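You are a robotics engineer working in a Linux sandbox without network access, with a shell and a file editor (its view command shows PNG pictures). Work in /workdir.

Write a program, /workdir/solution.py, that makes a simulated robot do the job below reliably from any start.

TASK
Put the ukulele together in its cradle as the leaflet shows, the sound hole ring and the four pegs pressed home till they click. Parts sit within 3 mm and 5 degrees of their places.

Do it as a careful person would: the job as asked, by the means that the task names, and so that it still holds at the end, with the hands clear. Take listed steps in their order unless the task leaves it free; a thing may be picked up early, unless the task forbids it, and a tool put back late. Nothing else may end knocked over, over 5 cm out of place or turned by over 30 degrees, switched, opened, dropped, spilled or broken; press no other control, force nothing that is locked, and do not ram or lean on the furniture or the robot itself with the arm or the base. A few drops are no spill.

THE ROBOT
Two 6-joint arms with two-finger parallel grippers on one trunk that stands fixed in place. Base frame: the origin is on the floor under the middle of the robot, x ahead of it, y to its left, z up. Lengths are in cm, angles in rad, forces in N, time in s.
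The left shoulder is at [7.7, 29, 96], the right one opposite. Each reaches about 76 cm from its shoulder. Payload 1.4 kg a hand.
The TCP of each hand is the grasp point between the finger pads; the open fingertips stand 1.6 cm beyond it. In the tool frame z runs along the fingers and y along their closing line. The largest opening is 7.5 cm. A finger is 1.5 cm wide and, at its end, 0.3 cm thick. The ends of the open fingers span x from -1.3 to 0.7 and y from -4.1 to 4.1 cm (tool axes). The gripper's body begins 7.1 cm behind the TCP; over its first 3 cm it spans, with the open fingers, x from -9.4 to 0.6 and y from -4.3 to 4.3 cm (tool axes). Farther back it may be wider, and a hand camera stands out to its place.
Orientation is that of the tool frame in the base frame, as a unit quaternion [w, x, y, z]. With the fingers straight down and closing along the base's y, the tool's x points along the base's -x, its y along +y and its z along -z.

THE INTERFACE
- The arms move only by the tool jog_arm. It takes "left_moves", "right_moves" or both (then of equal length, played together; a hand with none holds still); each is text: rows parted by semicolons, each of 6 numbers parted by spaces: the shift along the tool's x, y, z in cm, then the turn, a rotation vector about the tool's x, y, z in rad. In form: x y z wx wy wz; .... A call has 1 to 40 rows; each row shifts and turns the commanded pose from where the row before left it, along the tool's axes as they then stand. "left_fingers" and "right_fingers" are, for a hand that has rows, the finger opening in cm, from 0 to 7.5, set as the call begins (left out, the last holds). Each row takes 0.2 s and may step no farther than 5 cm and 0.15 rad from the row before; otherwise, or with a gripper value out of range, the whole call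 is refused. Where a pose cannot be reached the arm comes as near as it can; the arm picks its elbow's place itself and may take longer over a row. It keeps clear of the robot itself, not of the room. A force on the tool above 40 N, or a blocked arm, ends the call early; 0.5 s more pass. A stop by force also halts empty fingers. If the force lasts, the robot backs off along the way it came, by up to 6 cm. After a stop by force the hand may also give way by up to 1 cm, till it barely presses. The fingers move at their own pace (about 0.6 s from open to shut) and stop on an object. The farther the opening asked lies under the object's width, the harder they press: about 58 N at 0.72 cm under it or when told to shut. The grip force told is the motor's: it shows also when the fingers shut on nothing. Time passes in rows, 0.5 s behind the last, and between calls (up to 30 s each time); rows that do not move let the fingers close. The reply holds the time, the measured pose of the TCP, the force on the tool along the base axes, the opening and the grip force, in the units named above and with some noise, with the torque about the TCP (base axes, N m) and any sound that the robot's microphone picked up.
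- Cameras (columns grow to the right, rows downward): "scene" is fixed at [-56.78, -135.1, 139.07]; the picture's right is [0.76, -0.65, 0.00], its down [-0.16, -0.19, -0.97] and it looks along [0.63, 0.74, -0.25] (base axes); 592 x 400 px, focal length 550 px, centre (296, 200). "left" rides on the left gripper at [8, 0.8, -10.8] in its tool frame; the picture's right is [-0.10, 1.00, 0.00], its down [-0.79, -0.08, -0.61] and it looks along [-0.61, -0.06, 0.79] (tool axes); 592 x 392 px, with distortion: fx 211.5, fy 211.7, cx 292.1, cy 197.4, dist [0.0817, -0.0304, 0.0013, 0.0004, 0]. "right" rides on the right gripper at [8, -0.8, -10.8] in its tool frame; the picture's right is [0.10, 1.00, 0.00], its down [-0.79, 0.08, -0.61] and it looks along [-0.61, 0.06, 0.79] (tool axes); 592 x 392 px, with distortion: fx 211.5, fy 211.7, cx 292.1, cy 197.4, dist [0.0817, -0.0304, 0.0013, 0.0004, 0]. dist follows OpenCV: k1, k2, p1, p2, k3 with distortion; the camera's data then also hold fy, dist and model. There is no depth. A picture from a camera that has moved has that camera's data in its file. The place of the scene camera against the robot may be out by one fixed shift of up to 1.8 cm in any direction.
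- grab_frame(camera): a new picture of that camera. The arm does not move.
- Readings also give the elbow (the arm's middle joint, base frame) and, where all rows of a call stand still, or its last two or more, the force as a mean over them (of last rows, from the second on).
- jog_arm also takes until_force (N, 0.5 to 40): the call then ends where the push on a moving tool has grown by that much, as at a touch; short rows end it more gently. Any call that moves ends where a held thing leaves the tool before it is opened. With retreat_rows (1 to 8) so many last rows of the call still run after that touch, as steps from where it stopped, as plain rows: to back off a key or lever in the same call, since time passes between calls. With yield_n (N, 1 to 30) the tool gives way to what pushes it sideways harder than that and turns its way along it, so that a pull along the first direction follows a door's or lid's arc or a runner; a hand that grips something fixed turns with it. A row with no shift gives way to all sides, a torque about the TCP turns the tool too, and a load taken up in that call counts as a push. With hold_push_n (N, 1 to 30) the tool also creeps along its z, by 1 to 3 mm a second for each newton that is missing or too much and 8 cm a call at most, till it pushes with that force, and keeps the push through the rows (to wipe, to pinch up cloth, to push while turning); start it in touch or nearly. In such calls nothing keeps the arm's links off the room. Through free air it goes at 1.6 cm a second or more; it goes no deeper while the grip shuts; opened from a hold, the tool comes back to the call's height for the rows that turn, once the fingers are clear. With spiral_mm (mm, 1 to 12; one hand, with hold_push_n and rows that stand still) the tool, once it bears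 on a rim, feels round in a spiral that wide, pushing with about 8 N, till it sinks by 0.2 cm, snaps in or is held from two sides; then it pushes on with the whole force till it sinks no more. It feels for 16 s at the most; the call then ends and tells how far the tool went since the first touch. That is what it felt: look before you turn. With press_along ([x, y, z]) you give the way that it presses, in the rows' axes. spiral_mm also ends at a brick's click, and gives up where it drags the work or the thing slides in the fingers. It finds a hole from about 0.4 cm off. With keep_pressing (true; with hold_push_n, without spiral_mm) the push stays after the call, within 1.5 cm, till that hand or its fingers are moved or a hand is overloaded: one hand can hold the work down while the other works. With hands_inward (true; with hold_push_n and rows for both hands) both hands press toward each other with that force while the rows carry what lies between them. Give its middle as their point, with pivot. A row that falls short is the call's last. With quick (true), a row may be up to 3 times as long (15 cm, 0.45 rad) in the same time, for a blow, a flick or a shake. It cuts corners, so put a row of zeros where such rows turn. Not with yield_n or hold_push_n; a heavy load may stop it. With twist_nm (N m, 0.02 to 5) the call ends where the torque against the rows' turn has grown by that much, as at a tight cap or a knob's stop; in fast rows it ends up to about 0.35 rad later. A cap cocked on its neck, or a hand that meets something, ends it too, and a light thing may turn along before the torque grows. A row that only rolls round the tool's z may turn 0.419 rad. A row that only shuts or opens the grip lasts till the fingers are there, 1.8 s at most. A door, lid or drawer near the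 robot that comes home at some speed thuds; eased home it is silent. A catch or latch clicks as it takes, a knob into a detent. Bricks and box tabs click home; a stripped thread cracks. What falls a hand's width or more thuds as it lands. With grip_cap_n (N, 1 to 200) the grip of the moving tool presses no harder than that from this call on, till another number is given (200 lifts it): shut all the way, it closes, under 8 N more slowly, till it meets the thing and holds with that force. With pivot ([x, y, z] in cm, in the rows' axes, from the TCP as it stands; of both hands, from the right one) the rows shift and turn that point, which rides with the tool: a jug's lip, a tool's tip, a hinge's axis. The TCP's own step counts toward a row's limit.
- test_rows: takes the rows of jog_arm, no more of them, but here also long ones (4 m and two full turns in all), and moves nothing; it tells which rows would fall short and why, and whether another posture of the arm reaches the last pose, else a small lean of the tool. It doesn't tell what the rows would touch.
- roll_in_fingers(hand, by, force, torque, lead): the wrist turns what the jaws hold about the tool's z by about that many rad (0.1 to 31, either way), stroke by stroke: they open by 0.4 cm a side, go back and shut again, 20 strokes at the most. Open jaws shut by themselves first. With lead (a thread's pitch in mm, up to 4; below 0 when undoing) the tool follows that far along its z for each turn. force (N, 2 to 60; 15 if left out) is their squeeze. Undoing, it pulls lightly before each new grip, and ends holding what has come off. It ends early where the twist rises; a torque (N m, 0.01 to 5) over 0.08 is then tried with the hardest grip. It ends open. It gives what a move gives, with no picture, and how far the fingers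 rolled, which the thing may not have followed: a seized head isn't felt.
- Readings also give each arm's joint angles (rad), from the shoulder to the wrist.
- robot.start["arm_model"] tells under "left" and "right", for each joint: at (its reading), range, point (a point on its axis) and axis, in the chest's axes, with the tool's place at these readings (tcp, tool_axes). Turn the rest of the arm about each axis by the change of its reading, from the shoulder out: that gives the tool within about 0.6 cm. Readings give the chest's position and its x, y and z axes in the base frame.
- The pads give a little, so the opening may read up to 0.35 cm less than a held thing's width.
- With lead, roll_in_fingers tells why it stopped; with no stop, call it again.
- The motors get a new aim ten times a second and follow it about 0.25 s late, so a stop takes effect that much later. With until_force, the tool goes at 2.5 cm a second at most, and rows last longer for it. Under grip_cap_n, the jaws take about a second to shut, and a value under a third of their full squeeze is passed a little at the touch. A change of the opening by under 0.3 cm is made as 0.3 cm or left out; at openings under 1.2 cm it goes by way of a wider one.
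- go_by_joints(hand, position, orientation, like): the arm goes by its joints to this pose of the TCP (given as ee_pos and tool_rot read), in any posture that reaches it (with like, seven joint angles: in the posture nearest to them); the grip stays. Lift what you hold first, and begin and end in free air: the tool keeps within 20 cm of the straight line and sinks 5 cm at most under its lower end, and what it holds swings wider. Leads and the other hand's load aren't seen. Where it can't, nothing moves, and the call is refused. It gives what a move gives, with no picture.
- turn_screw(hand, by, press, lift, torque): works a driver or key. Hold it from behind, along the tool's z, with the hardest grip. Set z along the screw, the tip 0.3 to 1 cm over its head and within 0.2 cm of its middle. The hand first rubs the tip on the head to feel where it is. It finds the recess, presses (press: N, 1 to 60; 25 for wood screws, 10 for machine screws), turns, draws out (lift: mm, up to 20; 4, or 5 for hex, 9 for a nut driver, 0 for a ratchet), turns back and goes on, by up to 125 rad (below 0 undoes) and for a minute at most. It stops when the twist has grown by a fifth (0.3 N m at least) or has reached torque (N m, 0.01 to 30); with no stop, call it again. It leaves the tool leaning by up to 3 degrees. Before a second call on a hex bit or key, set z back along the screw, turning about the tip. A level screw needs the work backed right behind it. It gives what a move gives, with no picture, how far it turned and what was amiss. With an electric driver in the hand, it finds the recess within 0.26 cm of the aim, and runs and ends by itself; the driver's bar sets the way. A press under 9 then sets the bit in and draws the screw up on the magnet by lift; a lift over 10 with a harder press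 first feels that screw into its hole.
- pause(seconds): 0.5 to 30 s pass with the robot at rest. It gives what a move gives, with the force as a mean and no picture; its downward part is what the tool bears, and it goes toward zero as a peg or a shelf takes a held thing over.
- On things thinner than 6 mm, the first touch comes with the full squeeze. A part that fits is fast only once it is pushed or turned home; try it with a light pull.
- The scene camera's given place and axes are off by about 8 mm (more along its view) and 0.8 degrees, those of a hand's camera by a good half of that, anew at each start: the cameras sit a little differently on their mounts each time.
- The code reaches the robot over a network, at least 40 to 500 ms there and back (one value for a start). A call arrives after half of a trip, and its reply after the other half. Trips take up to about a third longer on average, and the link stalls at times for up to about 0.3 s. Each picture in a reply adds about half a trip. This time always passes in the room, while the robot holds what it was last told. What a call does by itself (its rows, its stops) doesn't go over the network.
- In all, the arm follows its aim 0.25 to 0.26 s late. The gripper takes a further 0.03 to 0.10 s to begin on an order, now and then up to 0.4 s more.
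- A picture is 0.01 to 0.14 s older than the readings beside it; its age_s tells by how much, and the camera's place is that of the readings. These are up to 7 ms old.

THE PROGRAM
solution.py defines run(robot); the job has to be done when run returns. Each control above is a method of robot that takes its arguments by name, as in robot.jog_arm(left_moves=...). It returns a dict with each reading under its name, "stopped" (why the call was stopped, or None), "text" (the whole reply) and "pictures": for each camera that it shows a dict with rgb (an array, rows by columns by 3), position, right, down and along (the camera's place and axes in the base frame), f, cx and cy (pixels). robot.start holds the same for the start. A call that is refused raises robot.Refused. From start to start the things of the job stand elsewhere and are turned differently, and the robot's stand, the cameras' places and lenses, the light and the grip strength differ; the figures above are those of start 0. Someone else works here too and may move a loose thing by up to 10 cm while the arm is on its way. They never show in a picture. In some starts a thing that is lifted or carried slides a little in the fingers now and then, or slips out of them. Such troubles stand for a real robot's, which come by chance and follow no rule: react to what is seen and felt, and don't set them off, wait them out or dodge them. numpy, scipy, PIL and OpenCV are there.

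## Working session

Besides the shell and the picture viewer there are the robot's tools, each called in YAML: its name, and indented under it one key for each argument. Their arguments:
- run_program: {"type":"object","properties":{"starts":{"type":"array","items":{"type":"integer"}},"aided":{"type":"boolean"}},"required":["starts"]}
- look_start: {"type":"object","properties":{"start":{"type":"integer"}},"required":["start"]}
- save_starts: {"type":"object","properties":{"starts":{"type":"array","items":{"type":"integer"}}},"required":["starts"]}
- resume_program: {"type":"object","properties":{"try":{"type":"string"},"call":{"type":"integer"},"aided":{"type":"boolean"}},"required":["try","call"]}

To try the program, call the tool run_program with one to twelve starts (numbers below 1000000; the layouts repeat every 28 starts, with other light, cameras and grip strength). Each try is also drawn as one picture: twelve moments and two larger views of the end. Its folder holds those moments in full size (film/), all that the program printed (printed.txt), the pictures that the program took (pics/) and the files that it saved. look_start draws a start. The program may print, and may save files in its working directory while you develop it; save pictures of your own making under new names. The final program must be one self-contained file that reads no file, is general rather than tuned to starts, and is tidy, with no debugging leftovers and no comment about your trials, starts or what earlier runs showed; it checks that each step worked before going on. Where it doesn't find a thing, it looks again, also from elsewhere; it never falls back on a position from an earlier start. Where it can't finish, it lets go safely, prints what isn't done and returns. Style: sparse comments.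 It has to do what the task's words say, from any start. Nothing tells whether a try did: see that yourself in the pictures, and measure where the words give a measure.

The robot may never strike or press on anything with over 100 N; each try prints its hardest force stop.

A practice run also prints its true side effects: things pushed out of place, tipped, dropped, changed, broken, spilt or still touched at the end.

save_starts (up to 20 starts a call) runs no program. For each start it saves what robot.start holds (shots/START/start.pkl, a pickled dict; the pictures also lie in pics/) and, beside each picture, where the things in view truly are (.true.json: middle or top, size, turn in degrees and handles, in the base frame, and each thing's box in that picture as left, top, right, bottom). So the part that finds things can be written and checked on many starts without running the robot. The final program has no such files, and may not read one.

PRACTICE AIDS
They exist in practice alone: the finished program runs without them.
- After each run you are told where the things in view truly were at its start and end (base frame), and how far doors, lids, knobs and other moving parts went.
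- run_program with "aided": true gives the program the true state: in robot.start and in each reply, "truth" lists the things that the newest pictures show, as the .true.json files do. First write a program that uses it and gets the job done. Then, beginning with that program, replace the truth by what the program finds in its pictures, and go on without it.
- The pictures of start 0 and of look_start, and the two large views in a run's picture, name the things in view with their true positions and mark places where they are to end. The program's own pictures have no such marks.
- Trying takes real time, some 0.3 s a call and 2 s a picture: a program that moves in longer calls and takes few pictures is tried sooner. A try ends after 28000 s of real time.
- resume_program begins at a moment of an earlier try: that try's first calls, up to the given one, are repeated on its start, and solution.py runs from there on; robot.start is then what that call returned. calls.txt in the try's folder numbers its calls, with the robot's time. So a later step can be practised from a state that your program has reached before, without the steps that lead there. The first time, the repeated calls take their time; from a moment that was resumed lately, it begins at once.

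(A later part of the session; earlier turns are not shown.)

View /workdir/runs/040_start18/film.png

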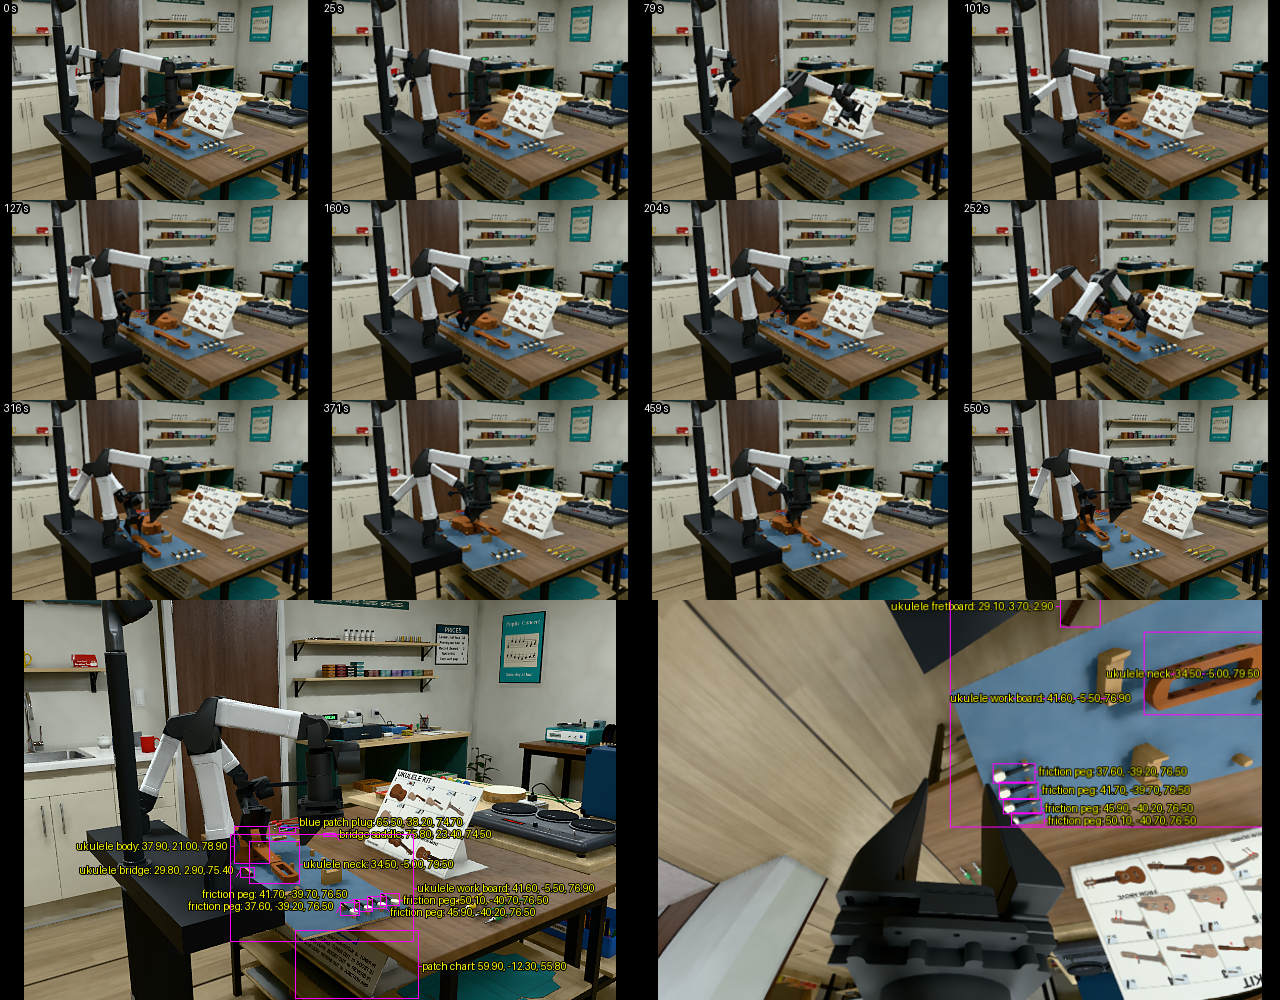

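```bash
cd /workdir/dev; wc src/*.py; cat src/i_hands.py
```

```text
    80    253   1889 src/a_base.py
   270   1599  13068 src/b_shapes.py
   193   1459  10793 src/c_vision.py
   274   1945  14421 src/d_arm.py
   124   1009   7642 src/e_find.py
   188   1422  10153 src/f_parts.py
   205   1580  11392 src/g_space.py
   299   2116  17099 src/h_scene.py
   425   2490  21566 src/i_hands.py
   271   1258  12318 src/j_job.py
  2329  15131 120341 total
# ---------------------------------------------------------------- handling

# Where a part is pressed on, how far the fingers are open for that, and the force.
PRESSES = dict(neck=((0, -.8, 0), 2, 6), fretboard=((0, -7, .56), 2, 5), nut=((0, 0, 1.1), 1.5, 3), ring=((0, 0, .32), 4.35, 18),
               bridge=((0, .6, .9), 2, 6), saddle=((0, 0, 1.1), 1.5, 3))
# Places across a peg hole to try, and how far from home a peg may be to stay in its hole and to fit between the fingers.
POKES = ((0, 0), (0, .18), (0, -.18), (.2, .05), (-.2, .05), (.15, .32), (-.15, .32), (.2, -.25), (-.2, -.25))
THREADED, SQUEEZABLE = 3.5, 2.6


class Fit:
    """A held part on its way into a seat."""

    def __init__(self, arm, seat, turn):
        self.arm, self.part, self.seat, self.turn, self.tilt = arm, arm.held, seat, turn, 0 * Z

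    @property
    def probes(self):
        return apply(self.part.T, self.seat.probes)

    def goal(self, short=0., off=0 * Z, twist=0.):
        """The tool's pose with the part so far short of its place, beside it, tilted and twisted."""
        twisted = turned_about(self.seat.probes.mean(0), rot(self.tilt + twist * Z))
        return moved(self.seat.T @ self.turn @ twisted @ inv(self.part.T), off - short * self.seat.way)

    def left(self):
        return self.arm.short_of(self.goal(), self.probes, self.seat.way)

    def off(self):
        return (apply(self.arm.T, self.probes) - apply(self.goal(self.left()), self.probes)).mean(0)

    def hover(self, clearance, off=0 * Z, tolerance=.04, tries=8):
        self.arm.settle(self.goal(self.seat.entry + clearance, off), self.probes, self.seat.way, tolerance, tries)

    def advance(self, short, off, twist=0., **options):
        return self.arm.advance(self.goal(short, off, twist), self.probes, self.seat.way, **options)

    def touch_down(self, height, off):
        """Lowers the part lightly onto what lies about so high over its place."""
        self.hover(.4, off, .06)
        self.advance(height + .25, off, stride=.2, patience=1.)
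        self.advance(-.3, off, stride=.2, patience=.5)
        return self.left()

    def twist(self, angles, until):
        """Turns the part to and fro under the load that it bears."""
        for a, b in zip(angles, angles[1:]):
            for start in np.arange(a, b, 1.5 * np.sign(b - a)):
                if until():
                    return
                self.arm.follow([self.goal(twist=(start + k * np.sign(b - a) / 2) * DEG) for k in range(4)])
                log('  twist', start, self.left(), self.off(), truth(self.part)) #DEV

    def back_out(self, clearance):
        self.arm.relax()
        self.arm.line(moved(self.arm.T, (self.left() - self.seat.entry - clearance) * self.seat.way), .5)


class Hands(Scene):
    """The moves that touch things."""

    def take_hold(self, arm, T, width, name, on_floor=False):
        way = T[:3, 2]
        arm.exit = -3.5 * way
        arm.settle(backed(T, 1.6), FINGERTIPS, way, .08)
        if arm.advance(T, FINGERTIPS, way, stride=.45) and arm.short_of(T, FINGERTIPS, way) > .3:
            raise Trouble('the fingers met something beside the %s' % name)
        arm.relax()
        arm.settle(T, FINGERTIPS, 0 * way, .08, 5)
        if on_floor:
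            arm.advance(T, FINGERTIPS, -Z, .4, .15, patience=.5)
        arm.grip(0)
        log('gripped', name, width, arm.opening, gap(T, arm.T) * (1, 1, 1, 57, 57, 57)) #DEV
        arm.relax()
        return width - .5 < arm.opening < width + .3

    def pick(self, arm, part, grasp, hole=None):
        grasps = GRASPS[part.name]
        G, span, planned = grasps.approach[grasp], grasps.span[grasp], part.T @ grasps.approach[grasp]
        self.travel(arm, backed(planned, HOVER), opening_for(span, GAP + .4))
        part.loosen(.3, 3)
        view = self.look(arm, part)
        if part.name == 'bridge':
            self.face(part, view)
        if part.name == 'ring':
            part.T = min((part.T @ turn for turn in SYMMETRIES['ring']), key=lambda T: norm(gap(planned, T @ G)[3:]))
        change = gap(planned, part.T @ G)
        if norm(change[:3]) > 1.2 or norm(change[3:]) > 10 * DEG:
            raise Trouble('the %s lies otherwise than planned' % part.name)
        part.tried.append((arm, grasp))
        arm.line(backed(part.T @ G, 2), opening=opening_for(span))
        self.look(arm, part, *[self.neck] * bool(hole))
        if hole:
            part.T = hole.hanging(part)
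        if not self.take_hold(arm, part.T @ G, grasps.width[grasp], part.name, grasps.up[grasp, 2] == 0):
            self.lose(part)
            raise Trouble('the %s was missed' % part.name)
        tip = pose(FINGERTIPS[0])
        slip = gap(tip, inv(arm.T) @ part.T @ G @ tip) * (1, 0, 1, 0, 1, 0)
        part.T, part.riding, part.flat, arm.held = tip @ step(slip) @ inv(grasps.T[grasp] @ tip), True, False, part
        part.cov, part.not_at, part.handled, arm.exit = part.doubt(.04, 1.5), [], True, 3 * Z

    def lift(self, arm):
        arm.retreat(moved(arm.T, 2.8 * Z), .8)
        arm.exit = None
        self.look(arm, arm.held)

    def leave(self, arm):
        """Opens the fingers a little and draws them back."""
        arm.relax()
        T, part, arm.exit = arm.T, arm.held, -3.5 * arm.T[:3, 2]
        arm.grip(min(arm.opening + 1, 7.5))
        if part:
            part.T, part.riding, part.flat, arm.held = T @ part.T, False, False, None
            part.cov = part.doubt(.12, 2.5)
        arm.retreat(backed(arm.T, 2), .6)
        arm.retreat(moved(backed(arm.T, 2), Z), 1.5, max(arm.opening, 4))
        arm.exit = None

    def put_down(self, arm, spot):
        part = arm.held
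        self.travel(arm, moved(spot @ inv(part.T), 2 * Z))
        if part.found:
            self.look(arm, part)
        arm.exit = 3 * Z
        arm.advance(spot @ inv(part.T), FINGERTIPS, -Z, .2, .35, patience=.6)
        self.leave(arm)
        if part.name != 'peg':
            middle, yaw = apply(spot, part.middle), rotvec(part.T[:3, :3] @ spot[:3, :3].T)[2]
            part.T = moved(turned_about(middle, rot(yaw * Z)) @ spot, (part.place - middle) * (1, 1, 0))
            part.flat, part.cov = part.name != 'neck', part.doubt((.15, .15, .03), (.3, .3, 2.5))
        self.look(arm, part)

    def lay_aside(self, arm):
        space, part = self.space(), arm.held
        placed = self.placed(arm)
        spots, cost = free_spots(part, space, rot(np.sign(placed.T[2, 1]) * np.pi / 2 * X) if lies_on_side(placed) else RESTING[part.name][0])
        tool = spots @ inv(part.T)
        cost = cost + strain(arm, [tool, backed(tool, 4)], [(space, moved(tool, .3 * Z), min(arm.opening + 1, 7.5))]).clip(0, 50)
        cost = cost + 50 * (leeway(arm.joints(tool)) < 0) + .03 * norm(tool[:, :3, 3] - arm.T[:3, 3])
        if not len(cost):
            raise Trouble('there is no room for the %s' % part.name)
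        self.put_down(arm, spots[cost.argmin()])

    def insert(self, fit):
        """Brings the held part over its seat and feels it in."""
        arm, part, seat = fit.arm, fit.part, fit.seat
        feel = dict(neck=self.sink_neck, nut=self.slide_nut, ring=self.sink_ring).get(part.name, self.wipe_in)
        for attempt in range(4 if part.name == 'nut' else 7):
            if not attempt or part.name == 'fretboard':
                self.travel(arm, fit.goal(seat.entry + 1.5, -5.5 * X * (part.name == 'fretboard')))
                self.look(arm, part, *[self.neck] * (seat.carrier is self.neck))
            if part.name == 'fretboard':
                arm.line(fit.goal(seat.entry + 1.2))
            arm.line(fit.goal(seat.entry + .45))
            fit.hover(.45, tolerance=.1, tries=4)
            self.look(arm, part, *[self.neck] * (part.name == 'nut'))
            arm.exit = (seat.entry + 1) * Z
            done = feel(fit, np.cross(self.random.normal(0, .025 * min(attempt, 4), 3), Z))
            log('insert', part.name, attempt, done, fit.left(), fit.off(), truth(part)) #DEV
            if done:
                return
            fit.back_out(.35)
        raise Trouble('the %s does not go in' % part.name)

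    def sink_neck(self, fit, off):
        """Tips the neck so that one corner of its dovetail dips into the socket, and wipes that corner into its place."""
        arm, seat, side = fit.arm, fit.seat, self.random.choice((-1, 1))
        corner, entered = unit(side * X + Y), lambda: fit.left() < seat.entry - .5
        fit.tilt = np.array([-2.5, 3 * side, 0]) * DEG
        fit.hover(.45, off - .35 * corner, .06)
        fit.advance(seat.entry + .1, off - .35 * corner, stride=.2, patience=1.)
        fit.advance(0, off - .35 * corner, stride=.15, patience=.5, most=.7, until=entered)
        arm.advance(fit.goal(0, off + .6 * corner), fit.probes, corner, stride=.15, steer_till=9, most=1.3, bearing=-Z, until=entered)
        fit.advance(seat.entry - .9, fit.off(), stride=.2, steer_till=9, patience=.5, most=.6)
        fit.twist((0, 2, -2, 0), entered)
        arm.relax()
        fit.tilt = 0 * Z
        self.look(arm, fit.part)
        for sway in (1.3, 2.2):
            if .3 < fit.left() < seat.entry - .3:
                arm.line(fit.goal(fit.left(), fit.off()))
                arm.press(fit.goal(), apply(fit.part.T, seat.probes.mean(0) + 2 * Z), seat.way, 4, sway=sway * DEG)
                arm.relax()
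                self.look(arm, fit.part)
        return fit.left() < .3

    def sink_ring(self, fit, off):
        fit.hover(.35, off)
        fit.advance(0, off, stride=.2, steer_till=.5, patience=.55)
        return fit.left() < .6

    def wipe_in(self, fit, off):
        """Sets the part down beside its seat, which tells the rim's height, and wipes it to and fro till it drops."""
        arm, ahead = fit.arm, unit(fit.arm.T[:3, 0] * (-1, -1, 0))
        rim = fit.touch_down(fit.seat.entry, off - .55 * ahead)
        dropped = lambda: fit.left() < min(rim - .28, .25)
        for k, aside in enumerate((0, .09, -.09)):
            way = ahead * (-1) ** k
            T = fit.goal(0, off + .52 * way + aside * np.cross(Z, ahead))
            caught = arm.advance(T, fit.probes, way, stride=.13, patience=1.1, bearing=-Z, until=dropped)
            if caught or dropped():
                fit.advance(-.4, fit.off(), stride=.2, patience=.3)
                fit.twist((0, 4.5, -4.5, 0), dropped)
            log('wipe', k, caught, rim, fit.left(), fit.off(), truth(fit.part)) #DEV
            if dropped() or caught and k:
                break
        return dropped()

    def slide_nut(self, fit, off):
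        """Leans the nut against the fretboard's end, just over the head, and lets it slide down into the groove."""
        arm, way = fit.arm, fit.seat.T[:3, 1]
        fit.hover(.3, -.45 * way, .06)
        fit.advance(.62, -.45 * way, stride=.15, patience=1.)
        caught = arm.advance(fit.goal(.55, .7 * way), fit.probes, way, stride=.15, patience=.7, most=1.1)
        log('against', caught, fit.left(), fit.off(), truth(fit.part)) #DEV
        if not caught or abs(fit.off() @ way) > .45:
            return False
        fit.advance(-.1, fit.off() * (0, 1, 1), stride=.15, patience=.5, most=.8, bearing=way)
        fit.twist((0, 1.5, -1.5, 0), lambda: fit.left() < .05)
        return fit.left() < .4

    def thread(self, fit):
        """Finds the hole with the peg's tip."""
        arm, part, seat = fit.arm, fit.part, fit.seat
        self.look(arm, part, self.neck)
        for y, z in POKES:
            fit.hover(1.5, tolerance=.1, tries=4)
            self.look(arm, part, self.neck)
            fit.hover(1.3, y * Y + z * Z, .07)
            arm.exit = -(seat.entry + 1) * seat.way
            fit.advance(seat.entry - 2.2, y * Y + z * Z, patience=.6, most=1.6)
            arm.relax()
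            self.look(arm, part, self.neck)
            log('insert peg', y, z, fit.left(), fit.off(), seat.misfit(self.placed(arm)), truth(part)) #DEV
            if fit.left() < THREADED and seat.holds(self.placed(arm)):
                return
            fit.back_out(1.5)
        raise Trouble('the peg does not go in')

    def start_peg(self, fit, started):
        """Works the held peg in as far as it goes lightly; its tip circles in the hole to get past catches."""
        arm, part, seat = fit.arm, fit.part, fit.seat
        if started:
            arm.exit = -(seat.entry + 1) * seat.way
            self.look(arm, part, self.neck)
        else:
            self.travel(arm, fit.goal(seat.entry + 2))
        if started and fit.left() > THREADED:
            fit.back_out(1.5)
        if fit.left() > THREADED:
            self.thread(fit)
        arm.exit = None
        for sway in (1.5, 2.5, 3.5) * 3:
            if fit.left() < SQUEEZABLE - .2:
                return
            arm.line(fit.goal(fit.left(), fit.off() * Y))
            arm.press(fit.goal(1.8, fit.off()), apply(part.T, -6.3 * X), seat.way, 2.6, 0, .5, sway * DEG)
            arm.relax()
            self.look(arm, part, self.neck)
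            log('wobble', sway, fit.left(), fit.off(), truth(part)) #DEV

    def squeeze_peg(self, part, seat):
        """Presses a started peg home between the fingers: one on its button, the other in the slot of the head."""
        span = lambda: BUTTON_TO_SLOT - seat.misfit(part)[0]
        free = lambda: min(.5, (7.5 - span()) / 2)
        holds = list(itertools.product((1, -1), np.arange(-45, 46, 7.5), (0, .3, -.3)))
        poses, space, options = np.array([seat.T @ vice(*hold, span(), free()) for hold in holds]), self.space(part), []
        for arm in self.arms:
            cost = strain(arm, [poses, backed(poses, 3)], [(space, poses, span() + 2 * free())])
            cost += [(lean / 45) ** 2 + abs(aside) for _, lean, aside in holds]
            options.append((cost.min(), arm, holds[cost.argmin()]))
        cost, arm, hold = min(options, key=lambda option: option[0])
        log('SQUEEZE', cost, arm.name, hold, span()) #DEV
        if np.isinf(cost):
            raise Trouble('the peg cannot be pressed home')
        tool = lambda *width: seat.T @ vice(*hold, *width)
        self.travel(arm, backed(tool(span(), free()), 3), span() + 2 * free())
        self.look(arm, part, self.neck)
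        arm.line(backed(tool(span(), free()), 1.4), opening=span() + 2 * free())
        self.look(arm, part, self.neck)
        if span() > BUTTON_TO_SLOT + SQUEEZABLE + .1:
            return arm
        T, tips = tool(span(), free()), np.outer((-1, 1), arm.opening / 2 * Y) + FINGERTIPS
        arm.exit, arm.heard, way = -3.5 * T[:3, 2], '', T[:3, 2]
        arm.settle(backed(T, 1.2), tips, way, .08, 5)
        arm.advance(backed(T, .3), tips, way, patience=1.)
        arm.advance(T, tips, way, .25, .15, patience=.4)
        arm.relax()
        if arm.short_of(T, tips, way) > .35:
            raise Trouble('the finger does not go into the slot')
        width, stuck = span(), 0
        arm.grip(width - .1)
        while not arm.clicked() and stuck < 4:
            before, onward = arm.opening, np.clip(arm.opening - .3, BUTTON_TO_SLOT, width)
            rocks = [tool(onward) @ turned_about(FINGERTIPS[0], rot(1.5 * DEG * rot(a * np.pi / 4 * Y) @ X)) for a in range(9 * (stuck > 0))]
            arm.follow([tool(width), *rocks, tool(onward)], before - .5, 2)
            width, stuck = onward, stuck + 1 if arm.opening > before - .1 else 0
            log('  squeeze', arm.opening, stuck, gap(tool(arm.opening + .1), arm.T) * (1, 1, 1, 57, 57, 57), truth(part)) #DEV
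            if arm.opening < BUTTON_TO_SLOT - .5:
                break
        seat.clicked = arm.clicked()
        log('PEG', seat.clicked, truth(part)) #DEV
        part.T = moved(part.T, np.clip(span() - arm.opening - .1, 0, span() - BUTTON_TO_SLOT) * seat.way)
        self.leave(arm)
        return arm

    @staticmethod
    def placed(arm):
        part = copy.copy(arm.held)
        part.T = arm.T @ part.T
        return part

    def touch(self, arms, place, opening, alone=True):
        """Sets the fingertips of one of the arms on a place; returns the arm and its pose."""
        space, options = self.space(), []
        for arm in arms:
            turns = np.array([leaning(a * DEG, lean * DEG) for a in range(0, 360, 10) for lean in (8, 16, 24, 32, 40, 46, 52)])
            poses = np.array([pose(place() - R @ TIP, R) for R in turns])
            cost = strain(arm, [moved(poses, -1.5 * Z), moved(poses, 3 * Z)], [(space, moved(poses, .9 * Z), opening)])
            outward = unit((place() - shoulder(arm.side) - arm.errors[:3]) * (1, 1, 0))
            cost += 1.5 * (1 + turns[:, 2, 2]) + 2 * (1 + unit(turns[:, :, 0] * (1, 1, 0)) @ outward)
            options.append((cost.min() + .02 * norm(place() - arm.T[:3, 3]), arm, turns[cost.argmin()]))
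        cost, arm, R = min(options, key=lambda option: option[0])
        if np.isinf(cost):
            raise Trouble('a place cannot be pressed on')
        log('touch', arm.name, cost, R[:, 2]) #DEV
        self.travel(arm, pose(place() + 2.2 * Z - R @ TIP, R), opening, alone)
        self.look(arm)
        T, arm.exit = pose(place() - R @ TIP, R), 3.5 * Z
        arm.settle(moved(T, .9 * Z), TIP[None], -Z, .08, 4)
        arm.advance(T, TIP[None], -Z, 3, .3, patience=.5)
        return arm, T

    def withdraw(self, arm, opening=None):
        arm.relax()
        if arm.exit is not None:
            shift, arm.exit = arm.exit, None
            arm.retreat(moved(arm.T, shift), opening=opening)

    def press_down(self, part, seat):
        spot, opening, limit = PRESSES[part.name]
        self.arms[0].heard = self.arms[1].heard = ''
        arm, T = self.touch(self.arms, lambda: apply(part.T, spot), opening)
        if not arm.clicked():
            arm.press(T, TIP, -Z, limit, 1.5)
        self.withdraw(arm, 5)
        seat.clicked = seat.kind == 'ring' and arm.clicked()
        return arm

    def pinch(self, parts, chosen, shift=(0, 0, 0), room=GAP):
        """Grips one of some fitted parts where it sits, by the easiest of the chosen grasps, shifted in the part's axes."""
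        grasps, options = GRASPS[parts[0].name], []
        for part, arm in itertools.product(parts, self.arms):
            cost = grasps.cost[chosen] + strain_lying(arm, grasps, chosen, part.T, self.space(part))
            options.append((cost.min(), arm, part, chosen[cost.argmin()]))
        cost, arm, part, k = min(options, key=lambda option: option[0])
        if np.isinf(cost):
            raise Trouble('the %s cannot be reached' % part.name)
        tool = lambda: part.T @ moved(grasps.T[k], shift)
        self.travel(arm, backed(tool(), 3), opening_for(grasps.width[k], room))
        self.look(arm, self.neck)
        if not self.take_hold(arm, tool(), grasps.width[k], part.name):
            raise Trouble('the %s was missed' % part.name)
        return arm, part

    def centre_nut(self, nut, seat):
        """Pinches the nut together with the neck, which makes their sides flush."""
        nut.move_to(seat.T)
        seat.carrier.riders.append(nut)
        try:
            arm, _ = self.pinch([nut], np.flatnonzero(GRASPS['nut'].final & (GRASPS['nut'].width > 3)), (0, .35, -.55), 1.3)
        finally:
            seat.carrier.riders.remove(nut)
        self.leave(arm)
        return arm

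    def haul(self, shifts):
        """Slides the board along x with both hands, each by its own shift. The world frame goes with the board."""
        space, holds = self.space(), {}
        for arm in self.arms:
            cost, *holds[arm] = plan_haul(arm, shifts, space)
            log('HAUL', arm.name, holds[arm][0], cost, apply(holds[arm][1], TIP), np.arccos(-holds[arm][1][2, 2]) / DEG) #DEV
            if np.isinf(cost):
                raise Trouble('the board cannot be held')
        for arm in self.arms:
            self.park(arm)
        for arm, (_, T, width) in holds.items():
            self.travel(arm, backed(T, 3), opening_for(width), alone=False)
            self.look(arm)
            if not self.take_hold(arm, T, width, 'board'):
                raise Trouble('the board was missed')
        ends = lambda: np.array([apply(arm.T, TIP) for arm in self.arms]) * (1, 1, 0)
        before, way = ends(), np.sign(sum(shifts)) * X
        left = {arm: shift * way[0] for arm, (shift, _, _) in holds.items()}
        pushes = {arm: arm.pushes(moved(arm.T, left[arm] * way), TIP, way, 1.2, rise=.4 * (way[0] < 0)) for arm in holds}
        try:
            for arm in self.arms * 40:
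                if left[arm] > max(0, left[arm.partner] - 2):
                    force, left[arm] = next(pushes[arm])
                    if force > 16:
                        break
        finally:
            for arm in self.arms:
                arm.relax()
            after = ends()
            turn = np.cross(unit(before[0] - before[1]), unit(after[0] - after[1]))
            self.rebase(pose(before.mean(0), rot(-turn)) @ pose(-after.mean(0)))
        for arm in self.arms:
            self.leave(arm)
        for arm in self.arms:
            self.look(arm)
            log('HAULED', self.table.T[:2, 3], rotvec(self.table.T[:3, :3])[2] / DEG, arm.errors[:3], truth(self.body)) #DEV

    def rebase(self, M):
        for arm in self.arms:
            arm.errors = arm.rebased(M)
            arm.unlearn()
        self.table.T, self.views = M @ self.table.T, []
        for part in self.standing():
            if part.floor() == TABLE_Z:
                part.T = M @ part.T
                part.loosen(.5, 2)
            elif part.points[:, 2].min() < -.4:
                self.lose(part)
```

```bash
cd /workdir/dev; cat src/j_job.py
```

```text
# ---------------------------------------------------------------- the job

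NEAR = (54, 48.5)  # how far before the base the body's middle line may lie, at the left and at the right hand
CLICKING = ('ring', 'peg')
LEANING_NUT = pose((0, .02, .24)) @ turned_about(.55 * Z, rot(-23 * DEG * X))


class Job(Hands):
    def __init__(self, robot):
        super().__init__(robot)
        self.located, self.hauls = set(), 0
        self.seats = seats_of(self.body, self.neck, self.named('bridge'))

    def survey(self):
        for arm in self.arms:
            if arm not in self.located:
                self.station(arm.partner, *PARK)
                self.locate(arm)
                self.located.add(arm)
        for place in (0, -47, 0), (1, 21, 0):
            self.glance(place)
        for part in self.parts:
            if not part.found:
                self.find(part, 6 if part.name == 'saddle' else 14)
                log('FOUND', part.name, part.found, part.place) #DEV

    def need(self, part):
        if not part.found and not self.find(part):
            raise Trouble('the %s was not found' % part.name)

    def move(self, part, seat, later=None):
        """Picks a part up and brings it to a better spot, or into its seat; then it returns the arm."""
        route = plan(self.arms, part, seat, self.space(part), later)
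        if np.isinf(route.cost):
            part.loosen(.5, 5)
            self.look_at(part.place, part)
            raise Trouble('the %s cannot be taken' % part.name)
        arm, G = route.arm, GRASPS[part.name].T[route.grasp] #DEV
        log('ROUTE', part.name, route.cost, arm.name, 'lean/tilt', np.arcsin(G[2, :2]) / DEG, G[:3, 3], part.place, isinstance(route.target, tuple) or route.target[:3, 3]) #DEV
        arm, started = route.arm, part.name == 'peg' and seat.holds(part)
        turn = seat.turn_of(part.T)
        self.pick(arm, part, route.grasp, seat if started else None)
        if not started:
            self.lift(arm)
            if not isinstance(route.target, tuple):
                self.put_down(arm, route.target)
                part.tried = []
                return None
            turn = route.target[1]
        arm.heard = ''
        if part.name == 'peg':
            self.start_peg(Fit(arm, seat, turn), started)
        else:
            self.insert(Fit(arm, seat, turn))
        seat.clicked = part.name in CLICKING and arm.clicked()
        self.leave(arm)
        return self.centre_nut(part, seat) if part.name == 'nut' else arm

    def clear_away(self, in_the_way, later):
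        for part in self.parts:
            for _ in range(3):
                if part.last_seen is not None:
                    self.need(part)
                if part.found and not part.seat and in_the_way(part):
                    self.move(part, next(seat for seat in self.seats if seat.kind == part.name), later)

    def bring_near(self):
        """Draws the board to where the hands reach the whole neck from above."""
        shifts = [min(near + arm.errors[0], 0) for arm, near in zip(self.arms, NEAR)]
        if shifts[1] > -1.3 or self.hauls > 3:
            return
        later = [copy.copy(arm) for arm in self.arms]
        for arm, shift in zip(later, shifts):
            arm.errors = arm.rebased(pose(-shift * X))
        self.clear_away(lambda part: part.place[0] < -21.5 or (part.points < (-22, 99, -.3)).all(1).any(), later)
        self.hauls += 1
        self.haul(shifts)
        if NEAR[1] + self.arms[1].errors[0] < -1.3:
            raise Trouble('the board is still far off')

    def clear_neck_rest(self):
        under = lambda part: part is not self.neck and (abs(part.points[:, :2] - (0, -27)) < (2.8, 15)).all(1).any()
        self.clear_away(under, self.arms)

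    def work_on(self, part, seat):
        """Presses or centres a part that has started into its seat, twice at most; else moves it."""
        self.need(part)
        started = seat.holds(part) and (seat.kind != 'peg' or seat.misfit(part)[0] > -SQUEEZABLE)
        seat.presses = seat.presses + 1 if started and seat.presses < 2 else 0
        if seat.kind == 'peg' and seat.holds(part):
            part.T = seat.hanging(part)
        if not seat.presses:
            return self.move(part, seat)
        if seat.kind == 'peg':
            return self.squeeze_peg(part, seat)
        if seat.kind == 'nut' and abs(seat.misfit(part)[0]) > HOME['nut'][0]:
            return self.centre_nut(part, seat)
        return self.press_down(part, seat)

    def fill(self, seat):
        loose = [part for part in self.parts if part.name == seat.kind and not part.seat]
        for _ in range(6):
            part = min(loose, key=lambda part: (not part.found, not seat.holds(part), part.place[0]))
            if not seat.clicked:
                arm = self.work_on(part, seat)
                if not arm:
                    continue
            log('RELEASED', part.name, seat.clicked, truth(part)) #DEV
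            if seat.clicked or part is self.neck or seat.kind in HOME and self.confirm(part, seat):
                part.seat, seat.part, seat.presses, part.found, part.tried = seat, part, 0, True, []
                if part is self.neck:
                    self.look(arm, part)
                else:
                    part.move_to(seat.T)
                    seat.carrier.riders.append(part)
                return
            if seat.kind in CLICKING:
                self.look(arm, part, *[self.neck] * (seat.carrier is self.neck))
        raise Trouble('the %s is not home' % seat.kind)

    def confirm(self, part, seat):
        """Whether a part is home, by a picture from above and one from the side, and two more in case of doubt."""
        riders, focus = seat.carrier.riders, [self.neck] * (seat.carrier is self.neck)
        for _ in range(2):
            part.move_to(seat.T)
            part.flat, part.cov, seen, leaning = False, part.doubt(.3, 8), True, 0
            for along in (None, unit(X - .45 * Z)):
                seat.carrier.riders, part.mute = riders + [part] * (part not in riders), True
                try:
                    view = self.look_at(part.place, *focus, nearest=13, along=along)
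                finally:
                    seat.carrier.riders, part.mute = riders, False
                things = self.fixtures + self.standing() + hand_things(view.opening)
                share, count = view.fit(things, [part], (6, 3, 2), part.group(), 2)[part]
                there, shown = presence(view, things, part)
                log('CONFIRM', part.name, share, int(count), there, shown, unit(part.place - (view.T @ view.mount)[:3, 3]), norm(part.place - (view.T @ view.mount)[:3, 3]), seat.misfit(part), gap(seat.T, part.T)[3:] / DEG, truth(part)) #DEV
                snap(view, things) #DEV
                seen = seen and share > .5 and there > .4
                if part.name == 'nut':
                    leaning += self.suits(view, things, part, seat.T @ LEANING_NUT) - self.suits(view, things, part, seat.T)
                    log('CONFIRM lean', leaning) #DEV
            if seen and part.name == 'nut' and leaning > -.2 and seat.misfit(part)[1] > -.4:
                part.T = seat.T @ pose(seat.misfit(part)[0] * X) @ LEANING_NUT
            if seen and seat.holds(part, HOME):
                part.move_to(seat.T)
                return True
            if seen and seat.holds(part):
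                return False
        if not seen:
            self.lose(part)
        return False

    @staticmethod
    def suits(view, things, nut, T):
        """How well a picture suits the nut in a pose, wherever along its groove."""
        before, nut.T = poses_of([nut]), T
        nut.cov = nut.doubt((.25, .05, .05), (1.5, .5, 1), False)
        score = view.fit(things, [nut], (4, 2, 2), [nut], 1.5)[nut][0] + 2 * presence(view, things, nut)[0]
        restore(before)
        return score

    def inspect(self):
        """Looks at the parts that only lie in their seats, and takes any that has moved as loose again."""
        for seat in self.seats[1:]:
            if seat.part and seat.kind not in CLICKING and not self.confirm(seat.part, seat):
                for part in seat.part.group():
                    part.seat.carrier.riders.remove(part)
                    part.seat.part, part.seat = None, None

    def askew(self):
        """The angle between the neck and the body."""
        self.look_at((0, -14, TOP), self.body, self.neck, nearest=27)
        log('ASKEW', gap(self.seats[0].T, self.neck.T) * (1, 1, 1, 57, 57, 57), gap(np.eye(4), self.body.T) * (1, 1, 1, 57, 57, 57), truth(self.neck)) #DEV
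        return gap(self.seats[0].T, self.neck.T)[5]

    def straighten(self):
        """The joint has play: swings the head by a peg till the neck is in line with the body."""
        for _ in range(5):
            angle = self.askew()
            if abs(angle) < .3 * DEG:
                return
            arm, part = self.pinch([seat.part for seat in self.seats[6:8]], np.flatnonzero(GRASPS['peg'].final))
            shift = angle * (part.place[1] - self.neck.T[1, 3]) * X
            arm.advance(moved(arm.T, shift), FINGERTIPS, unit(shift), 0, .2, patience=2)
            self.neck.move_to(self.neck.T @ pose(turn=rot(-angle * Z)))
            self.leave(arm)
        raise Trouble('the neck stays askew')

    def put_back(self):
        for _ in range(3):
            shifts = [apply(self.table.T, (0, y, 0))[0] for y in HAND_LINES]
            if max(shifts) < 2.5:
                return
            self.haul(np.maximum(shifts, 0))

    def recover(self):
        """Gets both hands clear and empty."""
        for arm in self.arms:
            part = arm.held
            if part:
                arm.grip(0)
            if part and arm.opening < .08 and not (part.name == 'saddle' and part.found):
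                self.lose(part)
                part.T, part.riding, arm.held = arm.T @ part.T, False, None
            if arm.held and arm.exit is None and any(seat.holds(self.placed(arm)) for seat in self.seats[6:] if part.name == 'peg'):
                self.leave(arm)
            if not arm.held and arm.exit is not None:
                arm.relax()
                arm.grip(min(arm.opening + 1, 7.5))
            self.withdraw(arm)
        for arm in self.arms:
            if arm.held:
                self.lay_aside(arm)
            if arm.mismatches > 1:
                self.park(arm.partner)
                self.park(arm)
                arm.unlearn()
                self.locate(arm)

    def attempt(self, step, *arguments, tries=8):
        for k in range(tries):
            try:
                if k:
                    self.recover()
                step(*arguments)
                checkpoint(self) #DEV
                return
            except (Trouble, self.robot.Refused) as trouble:
                log('TROUBLE', step.__name__, trouble) #DEV
                reason = trouble
        raise Trouble(reason)

    def assemble(self):
        self.attempt(self.survey)
        self.attempt(self.bring_near)
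        if not self.neck.seat:
            self.attempt(self.clear_neck_rest)
        for _ in range(8):
            try:
                for seat in self.seats:
                    if not seat.part:
                        self.attempt(self.fill, seat, tries=4)
                self.attempt(self.straighten)
            except Trouble as trouble:
                print('Checking the work so far, since', trouble)
                self.attempt(self.recover)
            self.attempt(self.inspect)
            if all(seat.part for seat in self.seats):
                return

    def finish(self):
        self.recover()
        self.put_back()
        if all(seat.part for seat in self.seats):
            self.straighten()

    def rest(self):
        self.recover()
        for arm in self.arms:
            self.park(arm)


def run(robot):
    job = Job(robot)
    for phase in (job.assemble, lambda: job.attempt(job.finish, tries=4), lambda: job.attempt(job.rest, tries=3)):
        try:
            phase()
        except Trouble as trouble:
            print('Gave up:', trouble)
    missing = [seat.kind for seat in job.seats if not seat.part]
    print('Not fitted: ' + ', '.join(missing) if missing else 'The ukulele is put together.')
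```

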